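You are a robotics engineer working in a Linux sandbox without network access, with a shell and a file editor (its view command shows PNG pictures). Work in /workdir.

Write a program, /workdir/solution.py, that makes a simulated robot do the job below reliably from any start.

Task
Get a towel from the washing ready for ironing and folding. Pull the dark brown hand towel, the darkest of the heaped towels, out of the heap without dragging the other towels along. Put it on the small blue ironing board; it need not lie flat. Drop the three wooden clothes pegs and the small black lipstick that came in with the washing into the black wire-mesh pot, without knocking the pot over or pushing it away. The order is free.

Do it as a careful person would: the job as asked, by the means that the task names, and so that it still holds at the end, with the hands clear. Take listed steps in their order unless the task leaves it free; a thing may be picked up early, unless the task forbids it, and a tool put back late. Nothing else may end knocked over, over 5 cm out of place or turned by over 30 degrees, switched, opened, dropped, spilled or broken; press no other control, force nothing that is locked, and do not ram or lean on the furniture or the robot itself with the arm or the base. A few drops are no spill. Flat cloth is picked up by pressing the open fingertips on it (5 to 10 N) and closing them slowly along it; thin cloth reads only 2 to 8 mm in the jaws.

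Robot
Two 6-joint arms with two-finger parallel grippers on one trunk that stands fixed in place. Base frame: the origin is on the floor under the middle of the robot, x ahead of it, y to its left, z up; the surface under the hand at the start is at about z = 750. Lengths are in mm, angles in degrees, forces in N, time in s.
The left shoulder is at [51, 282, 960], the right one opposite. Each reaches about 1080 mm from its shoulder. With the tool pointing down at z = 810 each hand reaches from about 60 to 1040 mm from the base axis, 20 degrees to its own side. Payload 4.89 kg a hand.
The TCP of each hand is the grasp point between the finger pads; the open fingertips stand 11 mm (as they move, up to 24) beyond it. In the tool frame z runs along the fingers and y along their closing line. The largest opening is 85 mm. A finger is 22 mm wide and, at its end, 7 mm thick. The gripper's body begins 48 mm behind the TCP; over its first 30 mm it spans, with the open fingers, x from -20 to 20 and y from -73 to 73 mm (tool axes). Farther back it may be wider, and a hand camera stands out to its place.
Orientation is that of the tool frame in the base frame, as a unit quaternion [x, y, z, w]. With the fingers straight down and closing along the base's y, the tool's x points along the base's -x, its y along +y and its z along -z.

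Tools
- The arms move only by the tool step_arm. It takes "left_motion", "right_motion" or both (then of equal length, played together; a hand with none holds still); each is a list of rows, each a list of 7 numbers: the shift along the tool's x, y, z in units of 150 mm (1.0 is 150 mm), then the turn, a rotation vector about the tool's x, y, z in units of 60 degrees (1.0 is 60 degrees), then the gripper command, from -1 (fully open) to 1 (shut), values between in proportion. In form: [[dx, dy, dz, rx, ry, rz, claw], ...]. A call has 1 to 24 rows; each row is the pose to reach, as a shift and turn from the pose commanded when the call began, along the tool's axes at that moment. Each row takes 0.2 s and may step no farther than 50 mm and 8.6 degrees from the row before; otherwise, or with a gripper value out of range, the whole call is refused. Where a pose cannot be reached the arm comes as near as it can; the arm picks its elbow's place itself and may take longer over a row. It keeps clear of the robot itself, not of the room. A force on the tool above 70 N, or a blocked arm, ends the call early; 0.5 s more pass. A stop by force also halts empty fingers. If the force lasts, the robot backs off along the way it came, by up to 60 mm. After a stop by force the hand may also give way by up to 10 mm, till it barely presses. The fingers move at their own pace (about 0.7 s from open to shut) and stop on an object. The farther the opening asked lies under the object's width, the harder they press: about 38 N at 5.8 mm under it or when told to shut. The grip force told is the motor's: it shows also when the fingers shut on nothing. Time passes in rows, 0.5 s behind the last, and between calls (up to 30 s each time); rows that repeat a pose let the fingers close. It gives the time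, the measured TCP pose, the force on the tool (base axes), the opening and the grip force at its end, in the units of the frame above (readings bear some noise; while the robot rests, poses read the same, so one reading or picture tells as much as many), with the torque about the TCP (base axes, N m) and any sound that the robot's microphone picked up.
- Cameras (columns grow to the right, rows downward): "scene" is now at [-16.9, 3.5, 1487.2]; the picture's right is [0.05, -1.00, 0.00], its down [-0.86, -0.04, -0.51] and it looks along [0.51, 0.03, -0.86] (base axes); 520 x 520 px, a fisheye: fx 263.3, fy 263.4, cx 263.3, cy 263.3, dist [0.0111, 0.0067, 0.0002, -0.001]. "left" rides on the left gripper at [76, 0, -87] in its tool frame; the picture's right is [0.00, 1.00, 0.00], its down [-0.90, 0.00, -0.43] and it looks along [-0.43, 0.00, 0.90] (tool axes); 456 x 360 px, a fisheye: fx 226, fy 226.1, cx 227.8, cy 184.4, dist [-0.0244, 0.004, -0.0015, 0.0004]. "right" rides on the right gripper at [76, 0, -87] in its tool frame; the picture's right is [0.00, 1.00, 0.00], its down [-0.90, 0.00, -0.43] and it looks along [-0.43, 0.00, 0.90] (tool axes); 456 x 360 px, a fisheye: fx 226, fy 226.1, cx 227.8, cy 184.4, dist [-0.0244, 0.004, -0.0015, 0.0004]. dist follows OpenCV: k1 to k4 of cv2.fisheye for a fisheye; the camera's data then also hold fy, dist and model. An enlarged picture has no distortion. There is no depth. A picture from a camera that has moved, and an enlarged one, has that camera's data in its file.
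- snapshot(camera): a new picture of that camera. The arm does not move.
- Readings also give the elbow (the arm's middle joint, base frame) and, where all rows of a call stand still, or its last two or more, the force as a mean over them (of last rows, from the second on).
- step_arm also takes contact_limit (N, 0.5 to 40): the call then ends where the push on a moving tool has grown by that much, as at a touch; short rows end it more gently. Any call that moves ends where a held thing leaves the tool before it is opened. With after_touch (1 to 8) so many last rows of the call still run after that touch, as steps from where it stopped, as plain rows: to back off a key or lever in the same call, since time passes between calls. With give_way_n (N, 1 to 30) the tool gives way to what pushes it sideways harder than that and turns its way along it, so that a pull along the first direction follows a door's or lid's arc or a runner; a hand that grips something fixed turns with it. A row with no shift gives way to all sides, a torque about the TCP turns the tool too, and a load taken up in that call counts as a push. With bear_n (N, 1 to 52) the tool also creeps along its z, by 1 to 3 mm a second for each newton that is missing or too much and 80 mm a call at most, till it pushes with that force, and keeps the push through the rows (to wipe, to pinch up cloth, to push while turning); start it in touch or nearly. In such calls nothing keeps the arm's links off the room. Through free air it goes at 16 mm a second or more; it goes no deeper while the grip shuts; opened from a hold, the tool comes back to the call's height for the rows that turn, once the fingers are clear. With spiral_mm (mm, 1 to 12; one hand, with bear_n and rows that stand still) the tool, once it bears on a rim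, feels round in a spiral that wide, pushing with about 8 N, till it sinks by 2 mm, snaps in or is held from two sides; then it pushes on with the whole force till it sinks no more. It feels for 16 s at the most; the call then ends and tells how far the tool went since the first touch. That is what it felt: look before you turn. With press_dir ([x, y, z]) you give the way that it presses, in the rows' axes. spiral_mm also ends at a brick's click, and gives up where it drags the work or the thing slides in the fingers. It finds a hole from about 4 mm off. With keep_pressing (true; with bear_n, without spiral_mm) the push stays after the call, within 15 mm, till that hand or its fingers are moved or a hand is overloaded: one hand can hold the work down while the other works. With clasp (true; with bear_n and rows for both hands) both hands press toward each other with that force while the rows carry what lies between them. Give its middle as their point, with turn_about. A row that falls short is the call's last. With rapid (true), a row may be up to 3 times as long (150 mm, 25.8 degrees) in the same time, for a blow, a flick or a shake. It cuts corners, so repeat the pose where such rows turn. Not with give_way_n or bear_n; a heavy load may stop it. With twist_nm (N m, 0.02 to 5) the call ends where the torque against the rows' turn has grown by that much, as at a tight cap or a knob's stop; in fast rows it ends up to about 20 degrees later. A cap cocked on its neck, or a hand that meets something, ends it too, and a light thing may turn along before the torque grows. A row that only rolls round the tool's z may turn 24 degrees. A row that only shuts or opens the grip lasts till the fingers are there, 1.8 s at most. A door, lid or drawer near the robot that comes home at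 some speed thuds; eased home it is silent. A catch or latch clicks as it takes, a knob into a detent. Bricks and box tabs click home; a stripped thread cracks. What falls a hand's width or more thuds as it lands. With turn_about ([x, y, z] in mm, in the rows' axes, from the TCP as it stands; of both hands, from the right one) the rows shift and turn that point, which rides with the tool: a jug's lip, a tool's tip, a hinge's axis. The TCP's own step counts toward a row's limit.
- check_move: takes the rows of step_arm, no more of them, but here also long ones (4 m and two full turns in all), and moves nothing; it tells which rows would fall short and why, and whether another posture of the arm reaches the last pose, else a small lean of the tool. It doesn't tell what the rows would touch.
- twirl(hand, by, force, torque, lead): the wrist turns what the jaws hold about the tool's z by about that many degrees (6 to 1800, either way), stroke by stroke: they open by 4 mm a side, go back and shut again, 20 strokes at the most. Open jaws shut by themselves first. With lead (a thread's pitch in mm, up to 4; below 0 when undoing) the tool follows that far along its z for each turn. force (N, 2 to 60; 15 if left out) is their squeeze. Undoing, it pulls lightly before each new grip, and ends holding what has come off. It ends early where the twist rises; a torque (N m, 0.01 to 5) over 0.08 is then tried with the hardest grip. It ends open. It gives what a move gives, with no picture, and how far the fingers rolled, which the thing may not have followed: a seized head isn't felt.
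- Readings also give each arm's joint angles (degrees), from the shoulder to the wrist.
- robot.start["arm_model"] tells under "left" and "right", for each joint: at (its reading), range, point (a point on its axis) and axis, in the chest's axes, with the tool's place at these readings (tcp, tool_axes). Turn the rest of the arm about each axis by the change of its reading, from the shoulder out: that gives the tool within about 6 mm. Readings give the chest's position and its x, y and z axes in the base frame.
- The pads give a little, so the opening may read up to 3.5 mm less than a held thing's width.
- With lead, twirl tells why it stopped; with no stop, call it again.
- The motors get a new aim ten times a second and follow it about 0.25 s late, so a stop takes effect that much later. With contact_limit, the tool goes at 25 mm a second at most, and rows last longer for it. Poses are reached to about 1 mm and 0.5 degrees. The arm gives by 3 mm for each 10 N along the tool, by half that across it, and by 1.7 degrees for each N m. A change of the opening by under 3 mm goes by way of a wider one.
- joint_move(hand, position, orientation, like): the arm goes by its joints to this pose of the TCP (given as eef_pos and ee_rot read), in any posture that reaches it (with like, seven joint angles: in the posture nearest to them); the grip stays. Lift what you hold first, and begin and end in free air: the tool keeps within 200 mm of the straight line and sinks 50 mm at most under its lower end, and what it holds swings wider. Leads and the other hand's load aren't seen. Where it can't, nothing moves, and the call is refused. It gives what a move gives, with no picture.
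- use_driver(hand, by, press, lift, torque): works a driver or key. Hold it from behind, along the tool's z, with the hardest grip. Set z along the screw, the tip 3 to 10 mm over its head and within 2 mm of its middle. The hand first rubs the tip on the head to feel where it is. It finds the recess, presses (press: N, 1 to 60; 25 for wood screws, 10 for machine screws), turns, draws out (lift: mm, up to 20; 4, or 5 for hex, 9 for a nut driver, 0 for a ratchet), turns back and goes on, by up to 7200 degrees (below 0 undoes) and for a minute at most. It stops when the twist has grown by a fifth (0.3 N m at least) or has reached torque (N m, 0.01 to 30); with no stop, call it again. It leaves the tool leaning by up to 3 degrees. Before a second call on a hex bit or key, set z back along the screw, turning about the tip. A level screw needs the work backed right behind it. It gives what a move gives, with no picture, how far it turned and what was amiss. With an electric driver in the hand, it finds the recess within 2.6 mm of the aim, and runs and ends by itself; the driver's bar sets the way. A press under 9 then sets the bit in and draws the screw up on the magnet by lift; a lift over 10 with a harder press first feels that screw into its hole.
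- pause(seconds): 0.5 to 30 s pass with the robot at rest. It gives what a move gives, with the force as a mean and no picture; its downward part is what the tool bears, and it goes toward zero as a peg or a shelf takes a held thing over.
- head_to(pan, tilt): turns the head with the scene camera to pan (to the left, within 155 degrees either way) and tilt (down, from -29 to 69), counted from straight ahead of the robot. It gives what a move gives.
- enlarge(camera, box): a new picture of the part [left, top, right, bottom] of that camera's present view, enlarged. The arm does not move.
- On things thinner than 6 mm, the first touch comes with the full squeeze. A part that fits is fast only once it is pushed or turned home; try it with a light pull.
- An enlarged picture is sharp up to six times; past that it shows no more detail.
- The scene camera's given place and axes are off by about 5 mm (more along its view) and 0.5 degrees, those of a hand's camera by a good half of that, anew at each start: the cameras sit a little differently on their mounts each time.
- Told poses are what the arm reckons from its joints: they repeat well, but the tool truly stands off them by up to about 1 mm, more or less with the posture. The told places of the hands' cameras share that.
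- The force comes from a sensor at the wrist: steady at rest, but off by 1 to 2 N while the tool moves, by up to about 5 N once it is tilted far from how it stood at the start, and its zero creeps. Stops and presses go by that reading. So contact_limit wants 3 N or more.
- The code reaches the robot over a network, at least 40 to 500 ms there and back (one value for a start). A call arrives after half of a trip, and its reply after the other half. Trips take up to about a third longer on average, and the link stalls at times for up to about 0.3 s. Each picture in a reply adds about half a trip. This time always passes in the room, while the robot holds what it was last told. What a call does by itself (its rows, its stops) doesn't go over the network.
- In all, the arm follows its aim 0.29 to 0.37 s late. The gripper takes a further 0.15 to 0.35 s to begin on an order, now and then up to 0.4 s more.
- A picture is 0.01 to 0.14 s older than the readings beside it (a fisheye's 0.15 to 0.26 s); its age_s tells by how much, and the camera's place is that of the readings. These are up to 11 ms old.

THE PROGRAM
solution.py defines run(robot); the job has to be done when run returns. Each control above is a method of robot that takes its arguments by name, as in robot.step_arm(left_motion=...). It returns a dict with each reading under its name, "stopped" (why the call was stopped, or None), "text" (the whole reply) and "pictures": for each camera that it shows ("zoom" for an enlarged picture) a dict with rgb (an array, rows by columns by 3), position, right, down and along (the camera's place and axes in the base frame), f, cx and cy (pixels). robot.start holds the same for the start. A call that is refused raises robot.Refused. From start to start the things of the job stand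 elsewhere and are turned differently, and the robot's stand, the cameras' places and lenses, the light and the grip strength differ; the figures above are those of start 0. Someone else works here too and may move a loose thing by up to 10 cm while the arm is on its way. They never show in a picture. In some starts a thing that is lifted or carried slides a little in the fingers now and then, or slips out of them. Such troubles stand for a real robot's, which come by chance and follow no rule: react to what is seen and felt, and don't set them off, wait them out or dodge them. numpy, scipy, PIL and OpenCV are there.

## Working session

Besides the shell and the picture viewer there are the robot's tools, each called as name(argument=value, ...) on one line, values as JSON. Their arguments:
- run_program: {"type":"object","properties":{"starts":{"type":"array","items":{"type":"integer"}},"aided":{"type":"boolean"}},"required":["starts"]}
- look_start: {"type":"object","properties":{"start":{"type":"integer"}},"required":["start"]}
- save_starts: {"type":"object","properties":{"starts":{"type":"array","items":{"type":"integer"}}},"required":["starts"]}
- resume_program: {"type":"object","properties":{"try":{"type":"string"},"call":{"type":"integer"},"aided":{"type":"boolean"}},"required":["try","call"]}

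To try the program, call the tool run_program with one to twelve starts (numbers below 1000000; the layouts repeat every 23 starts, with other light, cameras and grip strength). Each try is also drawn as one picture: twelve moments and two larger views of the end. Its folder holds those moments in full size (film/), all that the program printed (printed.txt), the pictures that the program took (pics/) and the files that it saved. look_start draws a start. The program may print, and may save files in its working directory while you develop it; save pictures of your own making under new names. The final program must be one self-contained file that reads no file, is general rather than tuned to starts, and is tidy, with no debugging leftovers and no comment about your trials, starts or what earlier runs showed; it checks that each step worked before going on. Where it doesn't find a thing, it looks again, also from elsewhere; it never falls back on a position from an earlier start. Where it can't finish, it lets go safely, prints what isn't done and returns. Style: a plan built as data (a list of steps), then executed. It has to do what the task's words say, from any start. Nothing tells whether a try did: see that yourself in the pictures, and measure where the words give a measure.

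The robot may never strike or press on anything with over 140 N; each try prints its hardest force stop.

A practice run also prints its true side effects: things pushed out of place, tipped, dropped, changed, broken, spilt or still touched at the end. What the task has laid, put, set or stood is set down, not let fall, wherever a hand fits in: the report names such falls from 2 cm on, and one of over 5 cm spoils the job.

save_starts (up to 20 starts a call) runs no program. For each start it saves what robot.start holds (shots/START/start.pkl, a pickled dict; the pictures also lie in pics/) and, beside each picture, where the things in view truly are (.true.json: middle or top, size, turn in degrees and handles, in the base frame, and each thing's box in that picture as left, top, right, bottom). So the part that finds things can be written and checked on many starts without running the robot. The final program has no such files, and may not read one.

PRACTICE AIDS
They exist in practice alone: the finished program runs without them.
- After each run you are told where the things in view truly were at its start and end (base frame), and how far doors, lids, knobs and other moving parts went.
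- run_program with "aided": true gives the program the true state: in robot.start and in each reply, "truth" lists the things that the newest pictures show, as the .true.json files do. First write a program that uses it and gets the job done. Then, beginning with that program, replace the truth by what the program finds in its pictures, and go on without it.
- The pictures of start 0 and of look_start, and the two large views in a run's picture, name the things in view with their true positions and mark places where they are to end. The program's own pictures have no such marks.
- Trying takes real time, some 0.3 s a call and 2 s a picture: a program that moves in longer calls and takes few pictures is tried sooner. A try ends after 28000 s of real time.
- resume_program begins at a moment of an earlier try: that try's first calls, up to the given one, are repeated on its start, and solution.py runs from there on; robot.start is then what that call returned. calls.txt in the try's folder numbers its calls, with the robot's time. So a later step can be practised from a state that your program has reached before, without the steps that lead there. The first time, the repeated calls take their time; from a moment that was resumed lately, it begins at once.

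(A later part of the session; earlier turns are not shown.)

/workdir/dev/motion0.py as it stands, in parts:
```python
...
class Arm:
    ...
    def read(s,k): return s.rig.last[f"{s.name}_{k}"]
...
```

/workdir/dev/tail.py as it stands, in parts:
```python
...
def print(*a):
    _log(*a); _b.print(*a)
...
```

View /workdir/v/setbacks.png

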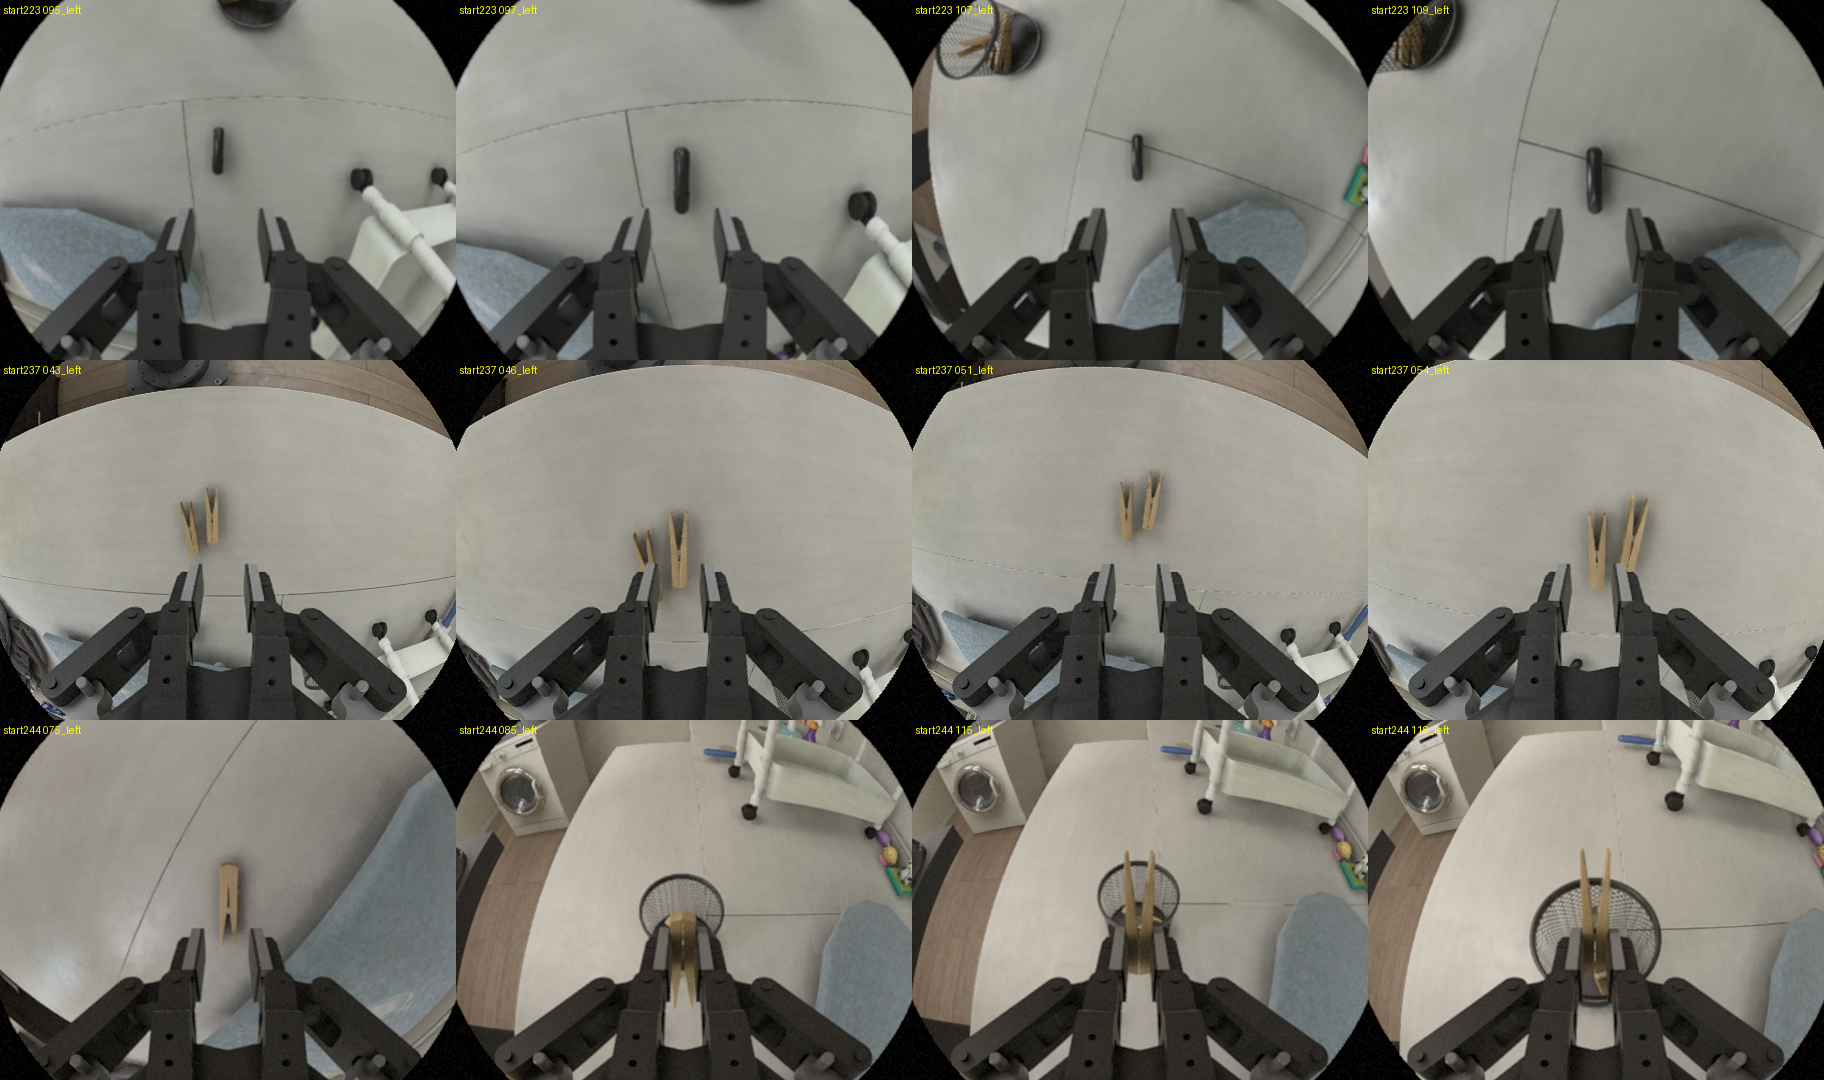

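```bash
cd /workdir; cmp solution.py runs/023_start245/solution.py && cmp solution.py runs/022_start223/solution.py && echo "same file as in both runs"; wc -l solution.py; echo "long lines:"; awk 'length>100' solution.py; echo "leftovers:"; grep -n -i -E '\bopen\(|pickle|truth|debug|trial|imread|imwrite|np\.(load|save)|TODO' solution.py; echo "prints:"; grep -n 'print(' solution.py; python3 - <<'E'
import ast,re
s=open('solution.py').read(); t=ast.parse(s)
names=[n.name for n in ast.walk(t) if isinstance(n,(ast.FunctionDef,ast.ClassDef))]+[x.id for n in t.body if isinstance(n,ast.Assign) for g in n.targets for x in ast.walk(g) if isinstance(x,ast.Name)]+[(a.asname or a.name) for n in t.body if isinstance(n,(ast.Import,ast.ImportFrom)) for a in n.names]
print('unused:',[n for n in names if len(re.findall(r'\b'+n+r'\b',s))<2 and n!='run'])
E
```

```text
same file as in both runs
1107 solution.py
long lines:
leftovers:
prints:
1097:                print(f"Setback in the step to {step.goal}: {setback}.")
1107:    print("Not done: " + "; ".join(undone) + "." if undone else "The job is done.")
unused: []
```

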